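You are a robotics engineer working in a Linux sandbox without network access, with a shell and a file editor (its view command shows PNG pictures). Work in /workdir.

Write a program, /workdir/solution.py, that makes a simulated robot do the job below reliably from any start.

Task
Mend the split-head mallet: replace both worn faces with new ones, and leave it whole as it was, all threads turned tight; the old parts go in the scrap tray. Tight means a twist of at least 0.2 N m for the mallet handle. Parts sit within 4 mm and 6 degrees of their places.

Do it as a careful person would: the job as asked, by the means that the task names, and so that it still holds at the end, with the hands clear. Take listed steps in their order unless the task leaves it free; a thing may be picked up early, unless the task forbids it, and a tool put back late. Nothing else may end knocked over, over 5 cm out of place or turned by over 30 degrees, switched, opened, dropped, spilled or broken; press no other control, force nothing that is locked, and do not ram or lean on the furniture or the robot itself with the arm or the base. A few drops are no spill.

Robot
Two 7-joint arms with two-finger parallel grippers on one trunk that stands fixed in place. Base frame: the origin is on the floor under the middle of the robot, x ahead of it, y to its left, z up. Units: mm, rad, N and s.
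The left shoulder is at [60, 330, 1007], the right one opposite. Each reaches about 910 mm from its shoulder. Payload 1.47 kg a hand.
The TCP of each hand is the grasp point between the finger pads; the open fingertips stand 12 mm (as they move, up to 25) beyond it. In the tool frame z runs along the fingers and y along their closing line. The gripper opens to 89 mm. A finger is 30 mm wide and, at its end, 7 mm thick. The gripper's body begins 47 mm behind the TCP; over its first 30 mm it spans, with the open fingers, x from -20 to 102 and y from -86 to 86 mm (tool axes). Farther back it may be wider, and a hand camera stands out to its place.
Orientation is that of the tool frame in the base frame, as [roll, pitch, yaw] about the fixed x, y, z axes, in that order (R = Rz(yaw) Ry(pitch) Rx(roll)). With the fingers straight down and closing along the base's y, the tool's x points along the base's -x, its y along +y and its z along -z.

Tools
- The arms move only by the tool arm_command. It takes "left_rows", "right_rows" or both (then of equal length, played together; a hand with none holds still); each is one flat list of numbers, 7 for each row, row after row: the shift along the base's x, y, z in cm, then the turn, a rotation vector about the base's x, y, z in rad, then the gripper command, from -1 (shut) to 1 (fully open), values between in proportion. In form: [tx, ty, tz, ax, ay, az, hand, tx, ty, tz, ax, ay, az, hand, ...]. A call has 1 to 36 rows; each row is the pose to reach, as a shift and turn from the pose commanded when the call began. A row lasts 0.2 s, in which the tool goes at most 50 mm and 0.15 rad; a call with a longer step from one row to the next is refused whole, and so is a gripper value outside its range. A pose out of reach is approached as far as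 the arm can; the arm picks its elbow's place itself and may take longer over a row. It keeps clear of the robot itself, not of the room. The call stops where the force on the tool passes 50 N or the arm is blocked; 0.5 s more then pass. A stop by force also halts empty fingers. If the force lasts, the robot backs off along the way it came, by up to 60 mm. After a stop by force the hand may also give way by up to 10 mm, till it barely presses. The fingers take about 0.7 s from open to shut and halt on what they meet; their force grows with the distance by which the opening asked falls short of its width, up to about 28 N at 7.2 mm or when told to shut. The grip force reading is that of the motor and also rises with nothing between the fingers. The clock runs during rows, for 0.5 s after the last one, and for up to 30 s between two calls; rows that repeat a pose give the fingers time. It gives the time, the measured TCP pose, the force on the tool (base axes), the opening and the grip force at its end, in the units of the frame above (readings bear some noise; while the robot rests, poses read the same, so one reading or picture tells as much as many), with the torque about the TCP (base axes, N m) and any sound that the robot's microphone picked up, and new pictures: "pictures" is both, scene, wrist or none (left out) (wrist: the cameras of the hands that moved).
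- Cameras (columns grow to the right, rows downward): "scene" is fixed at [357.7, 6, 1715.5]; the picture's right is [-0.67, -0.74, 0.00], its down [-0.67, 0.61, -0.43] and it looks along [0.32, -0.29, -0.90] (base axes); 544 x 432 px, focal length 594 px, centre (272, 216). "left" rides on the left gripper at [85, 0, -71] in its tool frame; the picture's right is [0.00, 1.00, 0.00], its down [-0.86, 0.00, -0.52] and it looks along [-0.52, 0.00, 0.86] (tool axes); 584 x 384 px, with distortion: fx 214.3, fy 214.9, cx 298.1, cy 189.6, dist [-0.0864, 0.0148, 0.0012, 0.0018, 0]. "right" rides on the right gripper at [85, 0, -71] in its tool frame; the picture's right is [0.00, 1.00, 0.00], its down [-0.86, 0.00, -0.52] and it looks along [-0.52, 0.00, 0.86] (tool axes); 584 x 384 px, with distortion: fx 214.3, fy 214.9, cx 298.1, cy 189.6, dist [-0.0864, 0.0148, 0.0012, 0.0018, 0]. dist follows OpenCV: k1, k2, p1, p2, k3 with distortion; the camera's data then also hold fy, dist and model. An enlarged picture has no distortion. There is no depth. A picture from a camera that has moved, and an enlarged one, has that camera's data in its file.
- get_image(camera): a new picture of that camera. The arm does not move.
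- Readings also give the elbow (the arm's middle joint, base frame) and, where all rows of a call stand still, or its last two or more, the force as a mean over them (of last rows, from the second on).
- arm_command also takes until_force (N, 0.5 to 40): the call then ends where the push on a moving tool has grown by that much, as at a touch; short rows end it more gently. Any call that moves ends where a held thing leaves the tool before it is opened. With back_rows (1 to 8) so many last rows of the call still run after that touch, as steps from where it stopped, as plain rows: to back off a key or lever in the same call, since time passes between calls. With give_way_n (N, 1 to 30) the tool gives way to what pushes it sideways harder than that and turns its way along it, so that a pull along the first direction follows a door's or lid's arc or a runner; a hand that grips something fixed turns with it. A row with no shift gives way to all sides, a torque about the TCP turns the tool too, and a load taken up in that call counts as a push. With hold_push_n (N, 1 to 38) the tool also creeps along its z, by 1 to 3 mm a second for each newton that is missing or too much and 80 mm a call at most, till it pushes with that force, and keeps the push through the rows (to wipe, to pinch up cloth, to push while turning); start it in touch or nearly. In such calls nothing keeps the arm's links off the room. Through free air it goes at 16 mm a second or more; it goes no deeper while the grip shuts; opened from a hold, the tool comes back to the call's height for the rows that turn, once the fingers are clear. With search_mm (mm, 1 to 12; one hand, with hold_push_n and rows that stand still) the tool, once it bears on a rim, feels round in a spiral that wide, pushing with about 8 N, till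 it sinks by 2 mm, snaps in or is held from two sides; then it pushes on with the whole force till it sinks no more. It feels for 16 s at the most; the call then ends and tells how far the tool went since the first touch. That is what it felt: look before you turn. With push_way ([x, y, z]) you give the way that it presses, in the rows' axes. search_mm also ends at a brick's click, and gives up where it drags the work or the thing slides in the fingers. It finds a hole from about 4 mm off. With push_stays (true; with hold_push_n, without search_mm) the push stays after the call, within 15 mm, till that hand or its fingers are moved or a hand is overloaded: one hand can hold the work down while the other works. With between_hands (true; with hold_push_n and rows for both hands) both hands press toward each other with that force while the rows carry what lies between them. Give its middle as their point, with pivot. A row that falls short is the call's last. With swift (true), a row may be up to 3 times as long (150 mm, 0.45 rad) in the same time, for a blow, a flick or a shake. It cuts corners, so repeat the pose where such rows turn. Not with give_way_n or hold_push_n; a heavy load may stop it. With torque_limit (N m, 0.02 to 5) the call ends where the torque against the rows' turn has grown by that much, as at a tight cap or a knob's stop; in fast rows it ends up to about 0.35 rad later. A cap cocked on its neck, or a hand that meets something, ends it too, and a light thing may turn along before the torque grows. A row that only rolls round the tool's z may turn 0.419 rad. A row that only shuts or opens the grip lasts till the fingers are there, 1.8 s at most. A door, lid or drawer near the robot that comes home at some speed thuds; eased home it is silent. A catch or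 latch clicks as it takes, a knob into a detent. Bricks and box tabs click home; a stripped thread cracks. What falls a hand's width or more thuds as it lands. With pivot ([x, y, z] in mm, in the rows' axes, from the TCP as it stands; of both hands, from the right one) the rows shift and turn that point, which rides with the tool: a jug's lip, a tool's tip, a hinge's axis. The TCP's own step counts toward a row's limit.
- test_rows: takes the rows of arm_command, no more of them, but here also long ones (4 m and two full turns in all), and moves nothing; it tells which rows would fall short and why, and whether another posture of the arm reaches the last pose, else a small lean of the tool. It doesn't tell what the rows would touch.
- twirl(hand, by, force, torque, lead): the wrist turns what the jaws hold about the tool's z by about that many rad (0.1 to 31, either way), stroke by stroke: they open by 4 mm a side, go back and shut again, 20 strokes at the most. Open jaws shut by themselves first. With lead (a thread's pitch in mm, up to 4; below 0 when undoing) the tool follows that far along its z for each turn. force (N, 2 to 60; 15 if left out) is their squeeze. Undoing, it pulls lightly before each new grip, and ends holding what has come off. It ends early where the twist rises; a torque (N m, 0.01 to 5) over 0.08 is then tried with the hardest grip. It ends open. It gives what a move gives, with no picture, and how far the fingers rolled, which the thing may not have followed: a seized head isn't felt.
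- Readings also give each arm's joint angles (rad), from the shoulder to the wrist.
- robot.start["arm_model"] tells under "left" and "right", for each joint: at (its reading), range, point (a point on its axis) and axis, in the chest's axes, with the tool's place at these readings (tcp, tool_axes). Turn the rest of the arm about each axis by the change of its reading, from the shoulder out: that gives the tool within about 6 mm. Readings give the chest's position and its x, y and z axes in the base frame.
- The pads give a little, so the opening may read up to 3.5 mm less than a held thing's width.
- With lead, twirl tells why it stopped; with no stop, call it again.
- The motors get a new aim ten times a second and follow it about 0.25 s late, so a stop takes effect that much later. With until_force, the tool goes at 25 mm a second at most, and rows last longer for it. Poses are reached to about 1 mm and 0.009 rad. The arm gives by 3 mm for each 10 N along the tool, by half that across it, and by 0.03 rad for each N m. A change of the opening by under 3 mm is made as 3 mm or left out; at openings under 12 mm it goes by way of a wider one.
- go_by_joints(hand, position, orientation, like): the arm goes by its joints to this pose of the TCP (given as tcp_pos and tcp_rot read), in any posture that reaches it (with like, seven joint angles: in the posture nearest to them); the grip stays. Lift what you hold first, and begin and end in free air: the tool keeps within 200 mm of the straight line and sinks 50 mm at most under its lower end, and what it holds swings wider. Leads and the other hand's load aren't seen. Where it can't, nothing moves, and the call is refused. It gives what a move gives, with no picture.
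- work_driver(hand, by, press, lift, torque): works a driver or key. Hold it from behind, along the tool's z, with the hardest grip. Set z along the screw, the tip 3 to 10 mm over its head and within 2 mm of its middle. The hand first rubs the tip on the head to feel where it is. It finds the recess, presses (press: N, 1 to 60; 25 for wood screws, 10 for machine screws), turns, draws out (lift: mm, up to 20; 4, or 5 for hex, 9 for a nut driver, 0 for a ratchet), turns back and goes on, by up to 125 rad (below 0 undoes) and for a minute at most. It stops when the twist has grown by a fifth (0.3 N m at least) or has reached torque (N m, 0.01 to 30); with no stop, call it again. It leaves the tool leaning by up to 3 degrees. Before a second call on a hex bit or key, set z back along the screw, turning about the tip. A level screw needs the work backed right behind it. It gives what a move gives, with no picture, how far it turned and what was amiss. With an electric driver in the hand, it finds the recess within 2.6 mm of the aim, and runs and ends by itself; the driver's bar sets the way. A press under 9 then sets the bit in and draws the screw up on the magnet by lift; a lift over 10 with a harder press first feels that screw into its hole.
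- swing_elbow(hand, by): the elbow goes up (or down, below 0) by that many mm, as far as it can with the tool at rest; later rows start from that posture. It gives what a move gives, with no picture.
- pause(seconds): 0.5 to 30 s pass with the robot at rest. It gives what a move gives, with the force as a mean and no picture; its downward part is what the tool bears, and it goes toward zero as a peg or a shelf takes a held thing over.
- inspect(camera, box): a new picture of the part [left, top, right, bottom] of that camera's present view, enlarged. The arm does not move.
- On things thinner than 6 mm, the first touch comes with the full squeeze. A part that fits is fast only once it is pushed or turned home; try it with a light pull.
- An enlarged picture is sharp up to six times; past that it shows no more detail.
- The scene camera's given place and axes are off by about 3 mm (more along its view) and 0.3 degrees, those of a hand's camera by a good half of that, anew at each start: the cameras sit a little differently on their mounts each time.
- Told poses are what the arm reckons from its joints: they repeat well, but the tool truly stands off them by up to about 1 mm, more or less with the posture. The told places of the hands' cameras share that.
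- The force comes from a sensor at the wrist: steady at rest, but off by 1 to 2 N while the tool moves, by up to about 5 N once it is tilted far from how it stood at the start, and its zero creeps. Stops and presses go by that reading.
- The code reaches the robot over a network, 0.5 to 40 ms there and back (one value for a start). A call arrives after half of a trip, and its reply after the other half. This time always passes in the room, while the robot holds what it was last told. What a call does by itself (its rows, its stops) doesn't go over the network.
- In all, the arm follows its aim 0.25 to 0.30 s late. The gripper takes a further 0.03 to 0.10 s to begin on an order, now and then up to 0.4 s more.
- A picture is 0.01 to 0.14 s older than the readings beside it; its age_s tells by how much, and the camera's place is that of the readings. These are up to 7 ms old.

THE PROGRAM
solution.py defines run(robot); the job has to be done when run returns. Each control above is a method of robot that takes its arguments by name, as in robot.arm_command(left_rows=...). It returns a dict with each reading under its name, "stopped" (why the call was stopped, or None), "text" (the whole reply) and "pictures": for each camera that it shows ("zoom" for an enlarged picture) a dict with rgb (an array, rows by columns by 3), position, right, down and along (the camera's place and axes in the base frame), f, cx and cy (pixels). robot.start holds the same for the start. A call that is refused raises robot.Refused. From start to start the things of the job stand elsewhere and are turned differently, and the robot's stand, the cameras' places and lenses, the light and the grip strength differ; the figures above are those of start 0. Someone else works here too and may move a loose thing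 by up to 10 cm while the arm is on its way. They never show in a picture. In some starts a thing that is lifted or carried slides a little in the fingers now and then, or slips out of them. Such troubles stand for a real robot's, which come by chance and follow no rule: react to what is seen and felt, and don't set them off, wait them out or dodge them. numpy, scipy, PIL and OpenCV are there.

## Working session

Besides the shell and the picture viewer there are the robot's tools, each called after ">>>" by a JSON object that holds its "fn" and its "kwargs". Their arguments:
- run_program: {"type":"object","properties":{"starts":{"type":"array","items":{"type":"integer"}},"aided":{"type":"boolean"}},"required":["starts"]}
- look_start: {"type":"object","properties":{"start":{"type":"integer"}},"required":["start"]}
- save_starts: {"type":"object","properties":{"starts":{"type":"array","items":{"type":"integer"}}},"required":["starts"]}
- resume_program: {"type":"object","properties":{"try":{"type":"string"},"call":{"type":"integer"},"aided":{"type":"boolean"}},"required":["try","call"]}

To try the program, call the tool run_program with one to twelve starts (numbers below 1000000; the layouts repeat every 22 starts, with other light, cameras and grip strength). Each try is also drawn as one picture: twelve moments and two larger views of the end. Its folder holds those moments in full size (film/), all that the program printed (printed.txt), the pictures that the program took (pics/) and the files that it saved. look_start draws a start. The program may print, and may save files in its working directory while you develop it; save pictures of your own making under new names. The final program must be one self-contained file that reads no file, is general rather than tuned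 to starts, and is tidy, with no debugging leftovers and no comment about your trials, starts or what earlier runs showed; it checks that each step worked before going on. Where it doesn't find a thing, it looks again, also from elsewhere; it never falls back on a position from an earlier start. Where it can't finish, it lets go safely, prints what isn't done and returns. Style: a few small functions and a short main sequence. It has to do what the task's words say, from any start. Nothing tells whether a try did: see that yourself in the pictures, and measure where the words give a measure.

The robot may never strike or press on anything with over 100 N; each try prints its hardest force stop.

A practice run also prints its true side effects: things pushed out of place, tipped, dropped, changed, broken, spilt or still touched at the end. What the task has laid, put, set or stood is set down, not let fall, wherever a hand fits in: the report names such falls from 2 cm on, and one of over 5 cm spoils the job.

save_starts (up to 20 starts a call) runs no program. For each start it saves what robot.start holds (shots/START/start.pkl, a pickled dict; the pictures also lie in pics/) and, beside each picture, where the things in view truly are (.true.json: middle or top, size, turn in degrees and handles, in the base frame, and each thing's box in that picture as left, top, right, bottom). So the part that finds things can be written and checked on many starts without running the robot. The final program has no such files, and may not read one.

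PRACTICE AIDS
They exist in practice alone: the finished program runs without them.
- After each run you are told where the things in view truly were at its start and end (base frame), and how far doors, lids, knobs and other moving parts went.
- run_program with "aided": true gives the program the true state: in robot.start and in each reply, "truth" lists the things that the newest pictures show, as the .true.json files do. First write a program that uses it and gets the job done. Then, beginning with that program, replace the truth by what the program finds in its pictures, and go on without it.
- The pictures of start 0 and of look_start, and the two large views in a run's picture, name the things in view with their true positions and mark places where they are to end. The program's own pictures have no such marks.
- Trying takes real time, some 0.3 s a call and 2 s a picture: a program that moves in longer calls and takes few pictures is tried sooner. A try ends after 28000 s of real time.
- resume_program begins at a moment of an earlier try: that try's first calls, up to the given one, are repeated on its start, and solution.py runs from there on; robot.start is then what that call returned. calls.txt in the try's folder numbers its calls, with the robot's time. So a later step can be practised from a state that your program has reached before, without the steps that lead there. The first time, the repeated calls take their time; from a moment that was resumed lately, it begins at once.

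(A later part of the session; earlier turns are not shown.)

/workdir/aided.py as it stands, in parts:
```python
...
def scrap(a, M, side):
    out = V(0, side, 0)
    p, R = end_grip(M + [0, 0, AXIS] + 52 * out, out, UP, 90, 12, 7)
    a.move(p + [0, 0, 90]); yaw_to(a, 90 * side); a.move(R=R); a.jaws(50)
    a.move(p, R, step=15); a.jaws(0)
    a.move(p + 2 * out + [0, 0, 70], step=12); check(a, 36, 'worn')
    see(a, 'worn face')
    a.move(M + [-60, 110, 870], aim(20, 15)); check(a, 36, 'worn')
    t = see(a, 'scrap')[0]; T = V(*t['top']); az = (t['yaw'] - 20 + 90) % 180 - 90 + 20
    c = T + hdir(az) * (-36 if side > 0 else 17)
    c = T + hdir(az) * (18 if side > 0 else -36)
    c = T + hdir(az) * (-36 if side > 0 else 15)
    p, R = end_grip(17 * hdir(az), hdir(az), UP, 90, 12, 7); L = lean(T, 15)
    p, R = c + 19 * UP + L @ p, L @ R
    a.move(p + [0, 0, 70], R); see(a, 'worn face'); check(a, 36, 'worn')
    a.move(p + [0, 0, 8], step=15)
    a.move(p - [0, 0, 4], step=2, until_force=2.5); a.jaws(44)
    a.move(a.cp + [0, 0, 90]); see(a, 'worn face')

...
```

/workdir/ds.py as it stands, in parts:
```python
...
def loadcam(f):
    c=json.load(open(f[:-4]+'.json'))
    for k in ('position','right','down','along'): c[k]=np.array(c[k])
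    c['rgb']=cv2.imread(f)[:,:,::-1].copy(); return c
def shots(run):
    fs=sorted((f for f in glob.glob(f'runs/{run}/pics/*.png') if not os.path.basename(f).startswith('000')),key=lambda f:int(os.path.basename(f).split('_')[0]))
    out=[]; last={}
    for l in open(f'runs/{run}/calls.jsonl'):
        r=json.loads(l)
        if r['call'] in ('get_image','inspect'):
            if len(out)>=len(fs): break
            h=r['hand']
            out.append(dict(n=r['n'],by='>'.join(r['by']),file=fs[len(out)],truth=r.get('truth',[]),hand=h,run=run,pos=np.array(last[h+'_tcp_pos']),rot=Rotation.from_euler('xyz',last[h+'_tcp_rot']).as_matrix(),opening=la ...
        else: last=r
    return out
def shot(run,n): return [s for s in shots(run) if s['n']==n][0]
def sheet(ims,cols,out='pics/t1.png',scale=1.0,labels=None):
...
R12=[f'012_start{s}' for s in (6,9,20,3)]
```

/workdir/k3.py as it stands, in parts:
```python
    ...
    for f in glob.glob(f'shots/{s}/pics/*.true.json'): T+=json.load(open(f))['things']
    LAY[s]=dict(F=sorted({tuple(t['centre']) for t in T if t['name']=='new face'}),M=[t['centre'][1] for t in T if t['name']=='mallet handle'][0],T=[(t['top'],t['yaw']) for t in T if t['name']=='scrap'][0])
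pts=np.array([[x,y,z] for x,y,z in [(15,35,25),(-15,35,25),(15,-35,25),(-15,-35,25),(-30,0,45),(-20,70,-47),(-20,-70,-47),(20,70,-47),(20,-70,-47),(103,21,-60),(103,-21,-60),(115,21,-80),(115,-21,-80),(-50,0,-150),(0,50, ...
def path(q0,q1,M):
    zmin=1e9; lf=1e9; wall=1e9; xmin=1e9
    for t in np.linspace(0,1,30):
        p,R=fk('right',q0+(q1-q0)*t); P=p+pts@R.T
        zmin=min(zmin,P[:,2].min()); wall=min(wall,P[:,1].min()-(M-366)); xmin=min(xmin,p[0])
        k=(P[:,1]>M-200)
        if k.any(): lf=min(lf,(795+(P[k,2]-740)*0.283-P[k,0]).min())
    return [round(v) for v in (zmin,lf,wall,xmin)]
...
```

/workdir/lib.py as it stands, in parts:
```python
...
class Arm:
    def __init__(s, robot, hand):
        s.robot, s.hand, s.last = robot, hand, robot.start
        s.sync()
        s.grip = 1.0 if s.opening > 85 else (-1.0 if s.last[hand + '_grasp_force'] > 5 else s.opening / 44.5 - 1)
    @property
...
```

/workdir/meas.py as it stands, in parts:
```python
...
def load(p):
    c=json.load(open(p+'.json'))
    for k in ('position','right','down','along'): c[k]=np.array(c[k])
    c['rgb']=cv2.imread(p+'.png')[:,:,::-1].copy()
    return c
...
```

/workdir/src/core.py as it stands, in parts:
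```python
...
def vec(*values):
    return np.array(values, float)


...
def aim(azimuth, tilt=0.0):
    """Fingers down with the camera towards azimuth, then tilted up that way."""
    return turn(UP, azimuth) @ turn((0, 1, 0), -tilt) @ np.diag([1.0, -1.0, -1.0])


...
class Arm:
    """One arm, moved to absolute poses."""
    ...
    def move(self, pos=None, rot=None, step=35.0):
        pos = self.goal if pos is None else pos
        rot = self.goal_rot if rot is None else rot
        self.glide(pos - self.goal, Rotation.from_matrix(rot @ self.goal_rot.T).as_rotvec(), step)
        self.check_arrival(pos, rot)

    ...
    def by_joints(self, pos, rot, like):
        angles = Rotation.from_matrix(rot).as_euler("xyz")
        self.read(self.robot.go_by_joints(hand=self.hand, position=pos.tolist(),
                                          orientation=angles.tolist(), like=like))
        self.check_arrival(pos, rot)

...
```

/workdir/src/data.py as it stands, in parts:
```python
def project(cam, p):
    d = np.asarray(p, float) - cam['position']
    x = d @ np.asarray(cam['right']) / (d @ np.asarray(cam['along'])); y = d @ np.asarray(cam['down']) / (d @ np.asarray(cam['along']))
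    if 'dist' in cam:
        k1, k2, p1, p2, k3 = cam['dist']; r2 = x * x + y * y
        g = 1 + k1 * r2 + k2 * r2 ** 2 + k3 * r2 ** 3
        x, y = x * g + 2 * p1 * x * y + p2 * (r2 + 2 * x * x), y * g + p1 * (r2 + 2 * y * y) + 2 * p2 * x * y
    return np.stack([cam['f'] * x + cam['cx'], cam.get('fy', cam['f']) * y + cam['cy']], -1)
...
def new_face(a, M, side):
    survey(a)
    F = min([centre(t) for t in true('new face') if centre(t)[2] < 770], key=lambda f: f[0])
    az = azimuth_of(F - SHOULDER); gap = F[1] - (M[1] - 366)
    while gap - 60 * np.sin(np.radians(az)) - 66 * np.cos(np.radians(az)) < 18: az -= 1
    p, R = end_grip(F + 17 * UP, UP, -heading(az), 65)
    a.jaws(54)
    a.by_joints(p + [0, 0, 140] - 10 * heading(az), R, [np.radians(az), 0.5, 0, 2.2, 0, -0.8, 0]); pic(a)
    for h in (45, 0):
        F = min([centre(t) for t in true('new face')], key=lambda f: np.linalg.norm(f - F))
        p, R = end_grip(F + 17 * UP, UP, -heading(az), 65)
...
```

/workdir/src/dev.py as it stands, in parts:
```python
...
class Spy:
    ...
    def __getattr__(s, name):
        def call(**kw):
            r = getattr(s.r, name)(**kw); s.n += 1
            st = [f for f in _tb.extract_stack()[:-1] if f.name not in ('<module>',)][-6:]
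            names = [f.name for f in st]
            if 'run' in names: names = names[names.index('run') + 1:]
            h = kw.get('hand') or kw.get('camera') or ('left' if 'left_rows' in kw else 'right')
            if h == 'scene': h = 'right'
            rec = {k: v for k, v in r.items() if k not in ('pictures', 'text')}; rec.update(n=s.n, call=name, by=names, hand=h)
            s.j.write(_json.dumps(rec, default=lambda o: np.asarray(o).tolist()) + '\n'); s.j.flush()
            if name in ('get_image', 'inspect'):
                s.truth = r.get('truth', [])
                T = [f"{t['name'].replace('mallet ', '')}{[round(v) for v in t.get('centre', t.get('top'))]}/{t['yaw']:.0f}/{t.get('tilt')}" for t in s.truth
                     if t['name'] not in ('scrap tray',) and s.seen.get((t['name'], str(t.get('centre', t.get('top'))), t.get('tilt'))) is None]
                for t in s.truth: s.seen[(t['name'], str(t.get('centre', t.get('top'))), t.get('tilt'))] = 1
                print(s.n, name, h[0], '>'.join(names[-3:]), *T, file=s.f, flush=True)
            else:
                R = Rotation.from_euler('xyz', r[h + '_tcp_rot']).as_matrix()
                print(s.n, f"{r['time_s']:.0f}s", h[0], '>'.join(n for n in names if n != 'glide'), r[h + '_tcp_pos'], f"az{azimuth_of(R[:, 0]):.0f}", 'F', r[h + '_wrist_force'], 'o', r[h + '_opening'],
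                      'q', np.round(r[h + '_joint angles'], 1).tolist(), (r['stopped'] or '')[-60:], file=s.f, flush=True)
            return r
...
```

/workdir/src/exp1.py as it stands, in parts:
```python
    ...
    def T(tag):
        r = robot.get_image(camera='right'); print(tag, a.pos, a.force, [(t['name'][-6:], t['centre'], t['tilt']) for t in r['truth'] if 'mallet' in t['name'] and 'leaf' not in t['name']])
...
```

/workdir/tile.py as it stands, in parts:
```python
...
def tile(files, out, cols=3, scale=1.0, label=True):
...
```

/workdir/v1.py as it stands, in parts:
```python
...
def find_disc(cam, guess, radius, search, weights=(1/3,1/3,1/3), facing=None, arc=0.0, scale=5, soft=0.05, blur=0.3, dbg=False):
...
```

View /workdir/pics/t1.png

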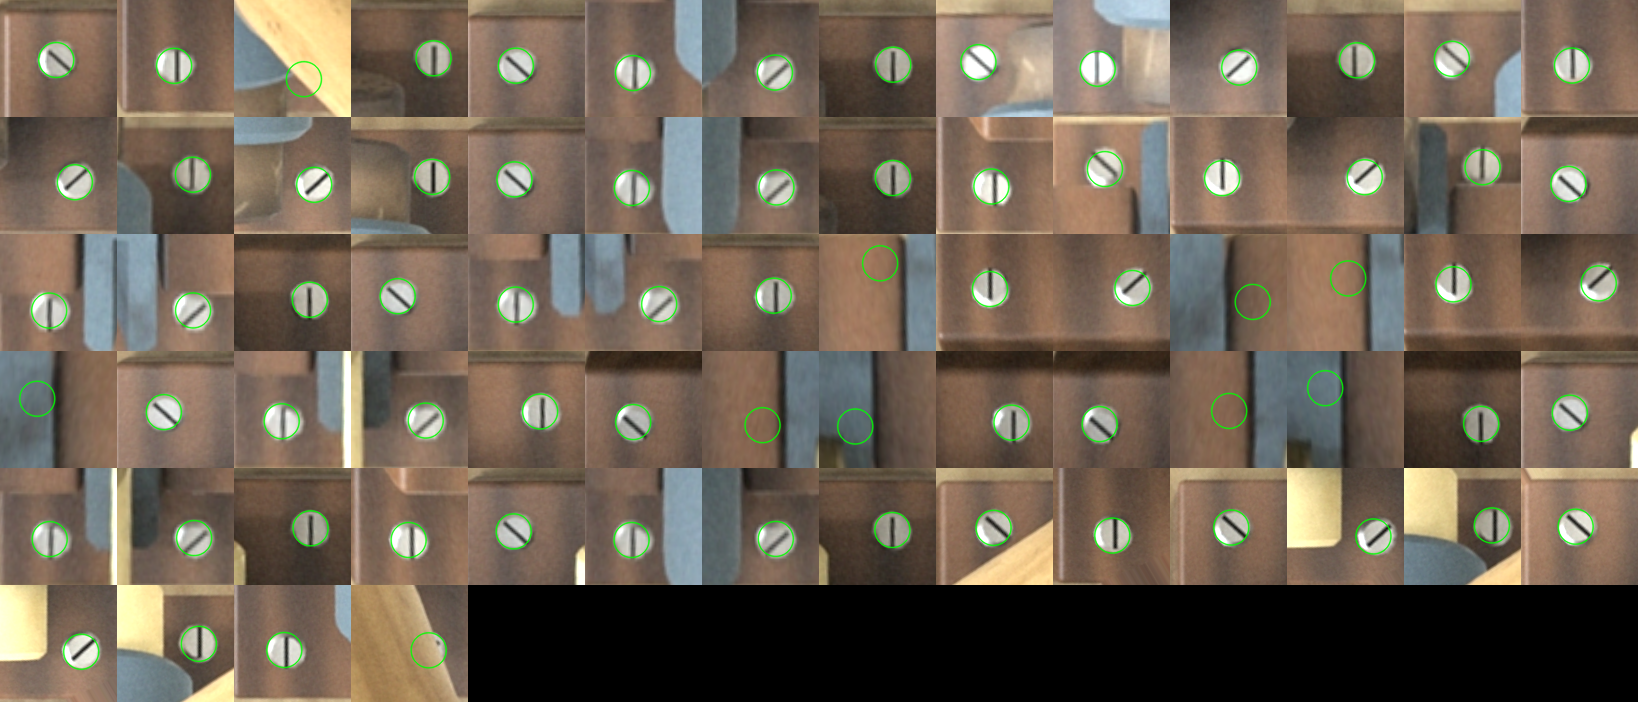

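```bash
cd /workdir && cat > v2.py <<'E'
from v1 import *
import pickle
SG=np.array([(-1,-1),(-1,1),(1,1),(1,-1)])
def collect(run):
    S=shots(run); M=np.array([t for t in S[0]['truth'] if t['name']=='mallet jaw'][0]['centre'],float); M[2]=740
    O=[]
    for s in S:
        if 'zoom' not in s['file'] or s['hand']!='right': continue
        c=loadcam(s['file']); A=np.array([c['right'],c['down'],c['along']])
        for k,(sx,sy) in enumerate(SG):
            g=M+[sx*34.5,sy*52.7,9.5]; u,v=project(c,g)
            if not(20<u<564 and 20<v<364): continue
            p,sc=find_disc(c,g,3.5,6)
            if sc>0.62: O.append((s['n'],k,c['position'],A,A@(p-c['position'])))
    return M,O
def resid(O,M,x,geo):
    # x: t(3) w(3) dM(3) yaw
    out=[]
    W=Rotation.from_rotvec(x[3:6]).as_matrix(); Y=Rotation.from_euler('z',x[9]).as_matrix()
    for n,k,pos,A,d in O:
        s=M+x[6:9]+Y@[SG[k][0]*geo[0],SG[k][1]*geo[1],geo[2]]
        o=pos+x[:3]@A; r=(W@d)@A
        out.append((o+r*(s[2]-o[2])/r[2]-s)[:2])
    return np.array(out)
PR=np.r_[[1.2]*3,[0.002]*3,50,50,20,1]
if __name__=='__main__':
    D=[collect(r) for r in R12]; pickle.dump(D,open('pics/D.pkl','wb'))
    def f(z):
        o=[]
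        for i,(M,O) in enumerate(D):
            x=z[3+10*i:13+10*i]; o+=[resid(O,M,x,z[:3]).ravel()/0.3,x/np.r_[PR[:6],5,5,0.7,1]]
        return np.concatenate(o)
    z=least_squares(f,np.r_[34.5,52.7,9.5,np.zeros(40)],x_scale=np.r_[1,1,1,np.tile(np.r_[1,1,1,.002,.002,.002,1,1,1,.01],4)]).x
    print('geo',z[:3])
    for i,(M,O) in enumerate(D):
        x=z[3+10*i:13+10*i]; r=resid(O,M,x,z[:3]); print(R12[i],x[:3],np.degrees(x[3:6]),x[6:9],np.degrees(x[9]),'rms',r.std())
        ns=np.array([o[0] for o in O]); print('   ',*[f'{n}:{r[ns==n].mean(0).round(1)}' for n in np.unique(ns)])
        for use in ([4,8,10,12],[4,8,12],[4,8,10,12,37]):
            O2=[o for o in O if o[0] in use]
            x=least_squares(lambda x:np.r_[resid(O2,M,x,z[:3]).ravel()/0.3,x/PR],np.zeros(10),x_scale=np.minimum(PR,1)).x
            r=resid(O,M,x,z[:3]); print('     part',use,x[:3],np.degrees(x[3:6]),x[6:9],np.degrees(x[9]).round(2),'rms',r.std().round(2),np.abs(r).max().round(1))
E
python3 v2.py
```

```text
geo [34.22 52.14 13.22]
012_start6 [ 0.03  2.37 -0.86] [ 0.32 -0.09  0.02] [0.85 0.96 0.31] -0.09735171345626026 rms 0.4315485920863939
    4:[ 0.4 -0.4] 8:[-0.   0.3] 10:[-0.4  0.7] 12:[-0.5  0.6] 18:[ 0.2 -0.3] 37:[-0.2 -0.1] 49:[-0.2 -0.5] 54:[0.1 0.1] 75:[0.2 0. ] 96:[-0.2 -0.1] 117:[-0.   0.3] 127:[-0.6 -0.6] 133:[-0.2 -0.3] 154:[-0.3 -0.3] 164:[-0.3 -0.1] 170:[ 0.4 -0.2] 178:[0.2 0.1] 192:[-0.3  0.1] 211:[-0.   0.1] 213:[1.6 0.1] 215:[ 0.1 -0.1] 217:[ 0.1 -1.3]
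     part [4, 8, 10, 12] [ 1.01  0.4  -1.01] [-0.06 -0.28  0.18] [0.55 1.32 0.67] -0.33 rms 0.76 2.5
     part [4, 8, 12] [ 0.86  0.43 -0.8 ] [-0.04 -0.26  0.15] [0.62 1.26 0.48] -0.28 rms 0.69 2.5
     part [4, 8, 10, 12, 37] [ 0.75  2.19 -1.42] [ 0.19 -0.23  0.18] [0.49 1.2  1.05] -0.32 rms 0.56 2.6
012_start9 [-0.47  0.67  1.41] [ 0.    0.09 -0.12] [ 0.9   0.29 -0.01] 0.2409833326623705 rms 0.3302265299519965
    4:[-0.2  0.3] 8:[ 0.3 -0.1] 10:[ 0.1 -0.1] 12:[0.  0.4] 18:[-0.2 -0.3] 37:[ 0.1 -0.1] 49:[-0.3 -0.2] 54:[-0.1  0.1] 75:[-0.1  0.1] 96:[-0.1 -0.2] 117:[-0.3 -1.4] 127:[-0.5  0.5] 133:[-0.2  0. ] 154:[-0.1  0.1] 164:[-0.1 -0.1] 170:[ 0.  -0.3] 178:[0.5 0.6] 192:[ 0.  -0.1] 211:[0.7 0. ] 213:[0.4 0.7] 215:[ 0.  -0.1] 217:[0.1 0.3]
     part [4, 8, 10, 12] [-0.43  0.41  1.98] [-0.01  0.1  -0.12] [ 0.98  0.38 -0.56] 0.23 rms 0.36 2.0
     part [4, 8, 12] [-0.2   0.52  2.01] [ 0.    0.06 -0.07] [ 1.05  0.48 -0.71] 0.19 rms 0.41 2.3
     part [4, 8, 10, 12, 37] [-0.54  0.54  1.9 ] [ 0.    0.11 -0.11] [ 0.97  0.37 -0.55] 0.23 rms 0.37 2.0
012_start20 [ 0.97  1.63 -1.53] [-0.05 -0.2   0.07] [-0.96 -1.   -0.53] 0.01311389987803557 rms 0.23611026968928073
    4:[-0.1  0.1] 8:[-0.  0.] 10:[-0.  0.] 12:[ 0.1 -0.1] 18:[ 0.2 -0.1] 37:[-0.  -0.1] 49:[0.4 0.4] 54:[-0.   0.1] 75:[ 0.2 -0.4] 96:[-0.1 -0.2] 105:[-0.8  0.4] 107:[-0.2  0.6] 109:[-0.1  0.6] 117:[ 0.3 -0.1] 127:[0.3 0.1] 133:[-0.1 -0. ] 154:[-0.1  0.5] 164:[-0.2  0.4] 170:[ 0.1 -0.1] 178:[-0.1 -0. ] 192:[-0. -0.] 211:[0.  0.1] 213:[-0.  0.] 215:[ 0.1 -0.1] 217:[-0.2 -0.2]
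     part [4, 8, 10, 12] [ 0.56  1.06 -1.03] [-0.1  -0.13  0.03] [-0.9  -1.02 -0.83] 0.15 rms 0.3 1.1
     part [4, 8, 12] [ 0.41  1.11 -1.03] [-0.09 -0.1   0.02] [-0.88 -1.06 -0.93] 0.19 rms 0.3 1.2
     part [4, 8, 10, 12, 37] [ 0.62  1.46 -1.09] [-0.04 -0.13  0.01] [-0.91 -1.06 -0.82] 0.17 rms 0.27 1.0
012_start3 [-1.38  0.18  1.4 ] [-0.05  0.12  0.07] [0.42 1.27 0.23] 0.019904280748499488 rms 0.2865048715666388
    4:[0.2 0.2] 8:[-0.3  0.1] 10:[-0.1  0.1] 12:[-0.2  0.3] 18:[-0.1 -0.2] 37:[-0.2  0. ] 49:[0.6 0.7] 54:[-0.1 -0.2] 75:[ 0.  -0.2] 96:[-0.1 -0.2] 117:[-0.2 -0.1] 127:[-0.3 -0.1] 133:[ 0.  -0.1] 154:[-0.3 -0.6] 164:[ 0.2 -0.1] 170:[-0.  0.] 178:[0.2 0. ] 192:[-0.1  0.1] 211:[0.9 0.2] 213:[0.4 0.3] 215:[ 0.1 -0.1] 217:[ 0.5 -0.2]
     part [4, 8, 10, 12] [-0.86  0.65  1.05] [-0.03  0.04 -0.05] [0.14 1.49 0.77] 0.13 rms 0.38 1.3
     part [4, 8, 12] [-0.78  0.69  1.  ] [-0.02  0.03 -0.04] [0.13 1.52 0.82] 0.14 rms 0.39 1.4
     part [4, 8, 10, 12, 37] [-1.01  0.71  0.98] [-0.02  0.06 -0.03] [0.13 1.48 0.77] 0.13 rms 0.38 1.4
```

```bash
cd /workdir && cat > v3.py <<'E'
from v2 import *
GEO=np.array([34.22,52.14,13.22])
def calib(M,O): return least_squares(lambda x:np.r_[resid(O,M,x,GEO).ravel()/0.3,x/PR],np.zeros(10),x_scale=np.minimum(PR,1),loss='soft_l1').x
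def fix(c,x):
    c=dict(c); A=np.array([c['right'],c['down'],c['along']]); c['position']=c['position']+x[:3]@A
    c['right'],c['down'],c['along']=Rotation.from_rotvec(x[3:6]).as_matrix().T@A; return c
D=pickle.load(open('pics/D.pkl','rb')); X=[calib(*d) for d in D]
if __name__=='__main__':
  for r in (10.5,11,11.5,12):
   for h in (24,28,32):
    o=[]; ims=[]
    for run,(M,O),x in zip(R12,D,X):
        for n in (8,10,12):
            s=shot(run,n); c=fix(loadcam(s['file']),x); g=M+x[6:9]+[0,0,69+h]; f=s['rot'][:,0]
            p,sc,im=find_disc(c,g,r,5,(1,0.5,-1),facing=f,arc=0.25,dbg=True); o.append([(p-g)@f,(p-g)@s['rot'][:,1],sc]); ims.append(im)
    print(r,h,np.mean(o,0),np.std(o,0))
    if (r,h)==(11.5,28): keep=ims
  for run,(M,O),x in zip(R12,D,X):
    o=[]
    for n in (37,96,133,170,192):
        s=shot(run,n); c=fix(loadcam(s['file']),x); g=M+x[6:9]+[0,0,81]; f=-s['rot'][:,0]
        p,sc,im=find_disc(c,g,5.8,6,facing=f,arc=-0.1,dbg=True); keep.append(im)
        t=[t for t in s['truth'] if t['name']=='mallet crown']
        o.append(f"{(p-g)[:2]} {sc:.2f} {t and (np.array(t[0]['centre'])-M)[:2]} {t and t[0]['tilt']}")
    print(*o,sep=' | ')
  sheet(keep,8)
E
python3 v3.py
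```

```text
10.5 24 [-1.67 -0.03  0.81] [0.2  0.35 0.01]
10.5 28 [-0.35 -0.01  0.82] [0.2  0.31 0.01]
10.5 32 [ 0.95 -0.    0.83] [0.2  0.28 0.01]
11 24 [-2.24 -0.    0.83] [0.22 0.27 0.01]
11 28 [-0.93 -0.    0.84] [0.21 0.26 0.01]
11 32 [ 0.37 -0.01  0.85] [0.2  0.25 0.01]
11.5 24 [-2.83 -0.02  0.85] [0.22 0.27 0.01]
11.5 28 [-1.54 -0.02  0.85] [0.21 0.26 0.01]
11.5 32 [-0.25 -0.03  0.86] [0.2  0.26 0.01]
12 24 [-3.45 -0.04  0.86] [0.22 0.27 0.01]
12 28 [-2.16 -0.05  0.87] [0.21 0.27 0.01]
12 32 [-0.87 -0.06  0.87] [0.2  0.26 0.01]
[0.09 0.86] 0.84 [0. 0.] 0 | [-0.53  0.73] 0.90 [0. 0.] 0 | [-0.22 -1.74] 0.36 [0. 0.] 0 | [ 0.12 -1.58] 0.35 [0. 0.] 0 | [-0.4   0.91] 0.84 [0. 0.] 0
[0.12 0.75] 0.85 [0. 0.] 0 | [-0.62  0.51] 0.90 [-1.  0.] 0 | [-0.63 -1.85] 0.35 [-1.  0.] 0 | [-0.44 -2.17] 0.38 [-1.  0.] 0 | [-0.37  0.36] 0.84 [0. 0.] 0
[0.13 0.79] 0.84 [0. 0.] 0 | [0.08 0.7 ] 0.91 [0. 0.] 0 | [ 0.13 -1.54] 0.39 [0. 0.] 0 | [ 0.4  -1.15] 0.37 [0. 0.] 0 | [0.46 0.58] 0.84 [0. 0.] 0
[0.25 0.83] 0.84 [0. 0.] 0 | [-0.22  0.73] 0.91 [0. 0.] 0 | [ 0.08 -1.38] 0.38 [0. 0.] 0 | [-0.06 -1.  ] 0.38 [0. 0.] 0 | [0.04 1.19] 0.83 [0. 0.] 0
```

View /workdir/pics/t1.png

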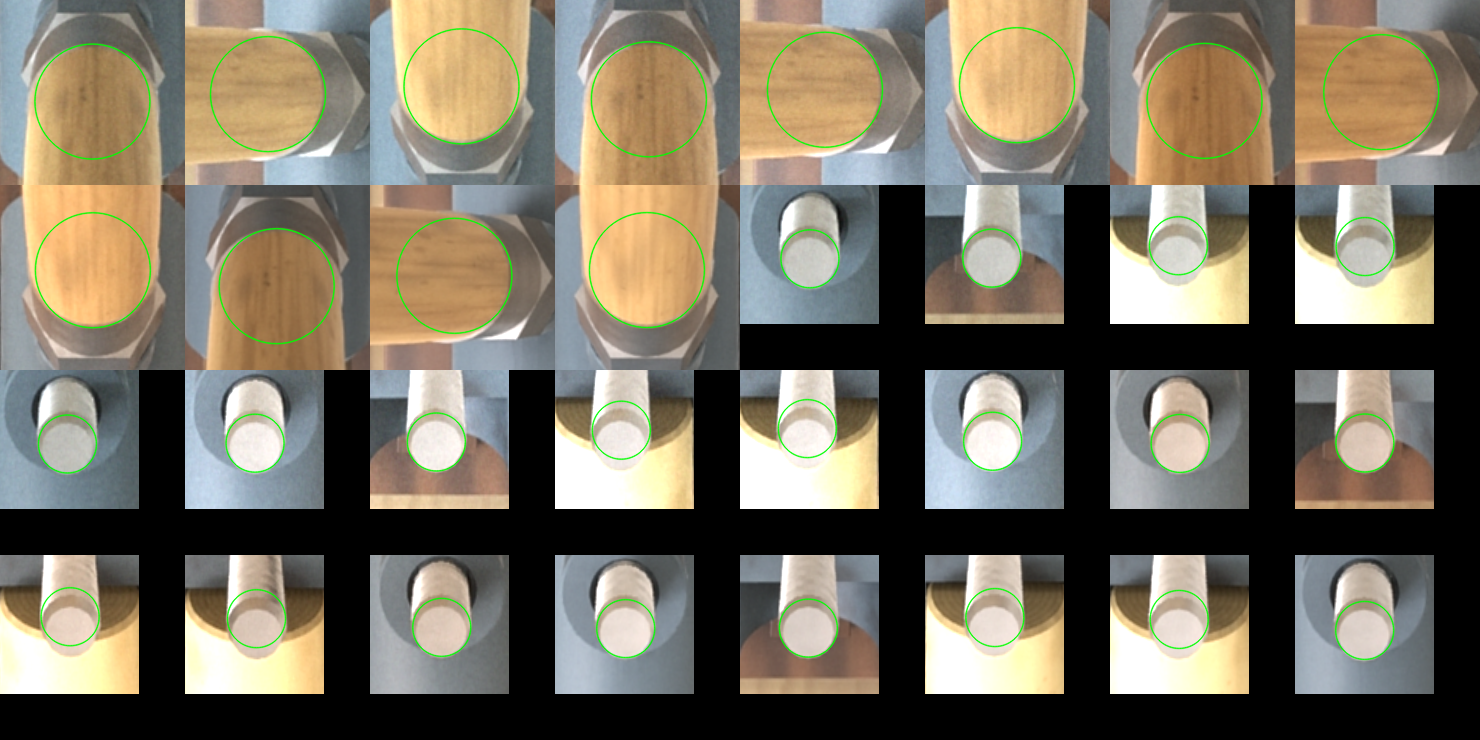

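```bash
cd /workdir && cat > slips.py <<'E'
import sys
from ds import *
np.set_printoptions(precision=0,suppress=True,linewidth=170)
def report(run):
    S=shots(run); print('==',run); first={}; prev={}
    for s in S:
        L=s['last']
        for t in s['truth']:
            if 'centre' not in t or t['name'] not in ('new face','worn face','mallet jaw','mallet handle','scrap tray'): continue
            c=np.array(t['centre']); held=False
            for h in ('left','right'):
                p=np.array(L[h+'_tcp_pos']); R=Rotation.from_euler('xyz',L[h+'_tcp_rot']).as_matrix(); d=R.T@(c-p)
                if L[h+'_grasp_force']>10 and abs(d[1])<8 and np.linalg.norm(d)<(90 if 'handle' in t['name'] else 45) and abs(L[h+'_opening']-{'new face':37.7,'worn face':37.7,'mallet jaw':28,'mallet handle':25.3}.get(t['name'],0))<4:
                    held=True; k=(h,t['name'],s['by'].split('>')[1] if h=='right' else '')
                    if k in prev and s['n']-prev[k][1]<(18 if h=='right' else 999) and np.linalg.norm(d-prev[k][0])>2.2: print('  slide',s['n'],k,prev[k][0],'->',d,t['tilt'])
                    prev[k]=(d,s['n'])
            if not held and t['name'] in ('new face','scrap tray','mallet jaw') and c[2]<770:
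                P=first.setdefault(t['name'],[])
                if not any(np.linalg.norm(c-q)<4 for q in P):
                    if s['n']>3 and not(t['name']=='mallet jaw' and not P): print('  moved',s['n'],s['by'],t['name'],c,t['yaw'],t['tilt'],'from',*P)
                    P.append(c)
for r in sys.argv[1:]:
    for d in sorted(glob.glob(f'runs/{r}*')): report(os.path.basename(d))
E
python3 slips.py 012; for s in 6 9 20 3; do grep -A7 "new_face>touch" runs/012_start$s/log.txt | grep -v "move\|jaws\|^--" | cut -c1-170 | sed 's/ q \[[^]]*\]//; s/run>//; s/ose now lies.*/STOP/'; done
```

```text
== 012_start20
120 297s r new_face>touch [702.5, -66.4, 797.1] az85 F [-0.2, -1.0, 0.2] o 37.2 STOP
121 get_image r new_face>pic new face[705, -95, 785]/-1/90
123 300s r new_face>touch [702.6, -65.6, 788.0] az85 F [0.0, -1.5, 1.2] o 37.2 STOP
124 get_image r new_face>pic new face[705, -94, 776]/-4/90 handle[590, 309, 933]/75/10
127 inspect r new_face>zoom
130 312s r new_face>see_crown>swing [705.9, -129.2, 880.2] az-90 F [0.0, 0.1, 0.0] o 48.4 
157 344s r new_face>touch [703.1, -193.2, 796.8] az-85 F [-0.1, -0.4, -1.5] o 38.1 STOP
158 get_image r new_face>pic new face[705, -165, 784]/0/90
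160 347s r new_face>touch [702.8, -194.3, 788.9] az-85 F [-0.7, 0.5, -0.1] o 38.1 STOP
161 get_image r new_face>pic new face[705, -166, 776]/0/90 handle[590, 309, 932]/75/10 crown[705, -130, 787]/-90/1
164 inspect r new_face>zoom new face[705, -166, 776]/0/91
167 355s r new_face>see_crown>swing [704.6, -130.1, 879.5] az-90 F [0.4, 0.0, 0.0] o 47.7 
120 291s r new_face>touch [703.3, -166.5, 797.0] az84 F [0.3, 0.1, 0.0] o 37.5 STOP
121 get_image r new_face>pic new face[705, -195, 785]/0/90
123 294s r new_face>touch [702.7, -165.2, 788.5] az84 F [-0.1, -0.3, 1.0] o 37.5 STOP
124 get_image r new_face>pic new face[705, -194, 776]/0/90
127 inspect r new_face>zoom new face[704, -194, 776]/-1/90
130 307s r new_face>see_crown>swing [705.7, -230.4, 880.2] az-90 F [-0.6, 0.0, -0.2] o 47.6 
157 338s r new_face>touch [703.1, -293.4, 797.6] az-84 F [-0.6, -0.9, -0.9] o 37.5 STOP
158 get_image r new_face>pic new face[705, -265, 786]/0/90
160 342s r new_face>touch [703.2, -294.3, 787.6] az-84 F [-1.2, -0.4, -0.6] o 37.5 STOP
161 get_image r new_face>pic new face[705, -266, 776]/0/90 handle[589, 207, 934]/-105/11
164 inspect r new_face>zoom new face[704, -266, 776]/1/90
167 349s r new_face>see_crown>swing [705.2, -229.9, 879.9] az-90 F [-0.4, -0.1, -0.2] o 48.3 
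120 284s r new_face>touch [702.4, -66.5, 797.5] az84 F [-0.1, 0.6, -1.1] o 37.5 STOP
121 get_image r new_face>pic new face[705, -95, 786]/180/90
123 288s r new_face>touch [702.8, -65.5, 787.4] az84 F [-0.1, -0.2, 0.3] o 37.5 STOP
124 get_image r new_face>pic new face[705, -94, 776]/180/90
127 inspect r new_face>zoom
130 299s r new_face>see_crown>swing [704.8, -130.6, 880.6] az-90 F [0.2, 0.0, -0.2] o 48.3 
157 329s r new_face>touch [702.4, -193.6, 797.0] az-85 F [0.0, -0.2, -0.6] o 37.5 STOP
158 get_image r new_face>pic new face[705, -93, 776]/-180/90 new face[705, -165, 785]/0/90
160 333s r new_face>touch [702.6, -194.7, 787.7] az-85 F [-0.7, -0.2, 0.3] o 37.5 STOP
161 get_image r new_face>pic new face[705, -166, 776]/0/90
164 inspect r new_face>zoom handle[590, 308, 933]/-106/10
167 339s r new_face>see_crown>swing [704.7, -129.8, 879.9] az-90 F [0.1, -0.2, -0.4] o 47.6 
120 284s r new_face>touch [702.3, -166.7, 796.8] az85 F [1.1, 1.8, -0.9] o 37.5 STOP
121 get_image r new_face>pic new face[704, -195, 784]/175/90
123 287s r new_face>touch [702.7, -165.6, 788.0] az85 F [1.4, 1.3, -0.2] o 37.5 STOP
124 get_image r new_face>pic new face[705, -194, 776]/176/90
127 inspect r new_face>zoom
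130 298s r new_face>see_crown>swing [705.1, -230.1, 879.8] az-90 F [0.7, 0.0, -0.3] o 47.5 
157 328s r new_face>touch [703.4, -293.9, 797.6] az-84 F [0.5, -0.7, -0.9] o 37.5 STOP
158 get_image r new_face>pic new face[705, -265, 785]/-179/90 new face[705, -193, 776]/-175/90
160 332s r new_face>touch [703.2, -295.3, 787.8] az-84 F [0.6, -0.4, 0.1] o 37.5 STOP
161 get_image r new_face>pic new face[705, -266, 776]/-179/90 handle[589, 207, 932]/-105/11
164 inspect r new_face>zoom
167 340s r new_face>see_crown>swing [705.4, -229.1, 881.6] az-90 F [0.3, 0.2, -0.2] o 48.3 Traceback (most recent call last):
  File "/workdir/slips.py", line 23, in <module>
    for d in sorted(glob.glob(f'runs/{r}*')): report(os.path.basename(d))
                                              ~~~~~~^^^^^^^^^^^^^^^^^^^^^
  File "/workdir/slips.py", line 14, in report
    held=True; k=(h,t['name'],s['by'].split('>')[1] if h=='right' else '')
                              ~~~~~~~~~~~~~~~~~~^^^
IndexError: list index out of range
```

```bash
cd /workdir && sed -i "s/s\['by'\].split('>')\[1\] if h=='right' else ''/(s['by']+'>').split('>')[1] if h=='right' else ''/" slips.py && python3 slips.py 012; cat > src/exp2.py <<'E'

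def run(robot):
    a = Arm(robot, 'right'); b = Arm(robot, 'left')
    b.by_joints(vec(520, 250, 1000), aim(-30, 75), [0.3, 0.4, 0, 1.9, 0, -0.5, 0])
    a.by_joints(vec(580, -250, 1060), aim(0, 45), [0.1, 0, 0, 2, 0, 0.3, 0]); robot.get_image(camera='right')
    a.move(vec(610, -250, 1080), aim(0, 35)); robot.get_image(camera='right')
E
cat src/core.py src/exp2.py src/dev.py > solution.py
```

```text
== 012_start20
== 012_start3
  moved 8 run>remove_handle>zoom scrap tray [652. -62. 753.] -176.0 0 from
== 012_start6
  slide 217 ('right', 'mallet handle', 'fit_handle') [ 4. -0. 69.] -> [ 2.  1. 70.] 1
== 012_start9
  moved 8 run>remove_handle>zoom scrap tray [628. -18. 753.] -116.0 0 from
```

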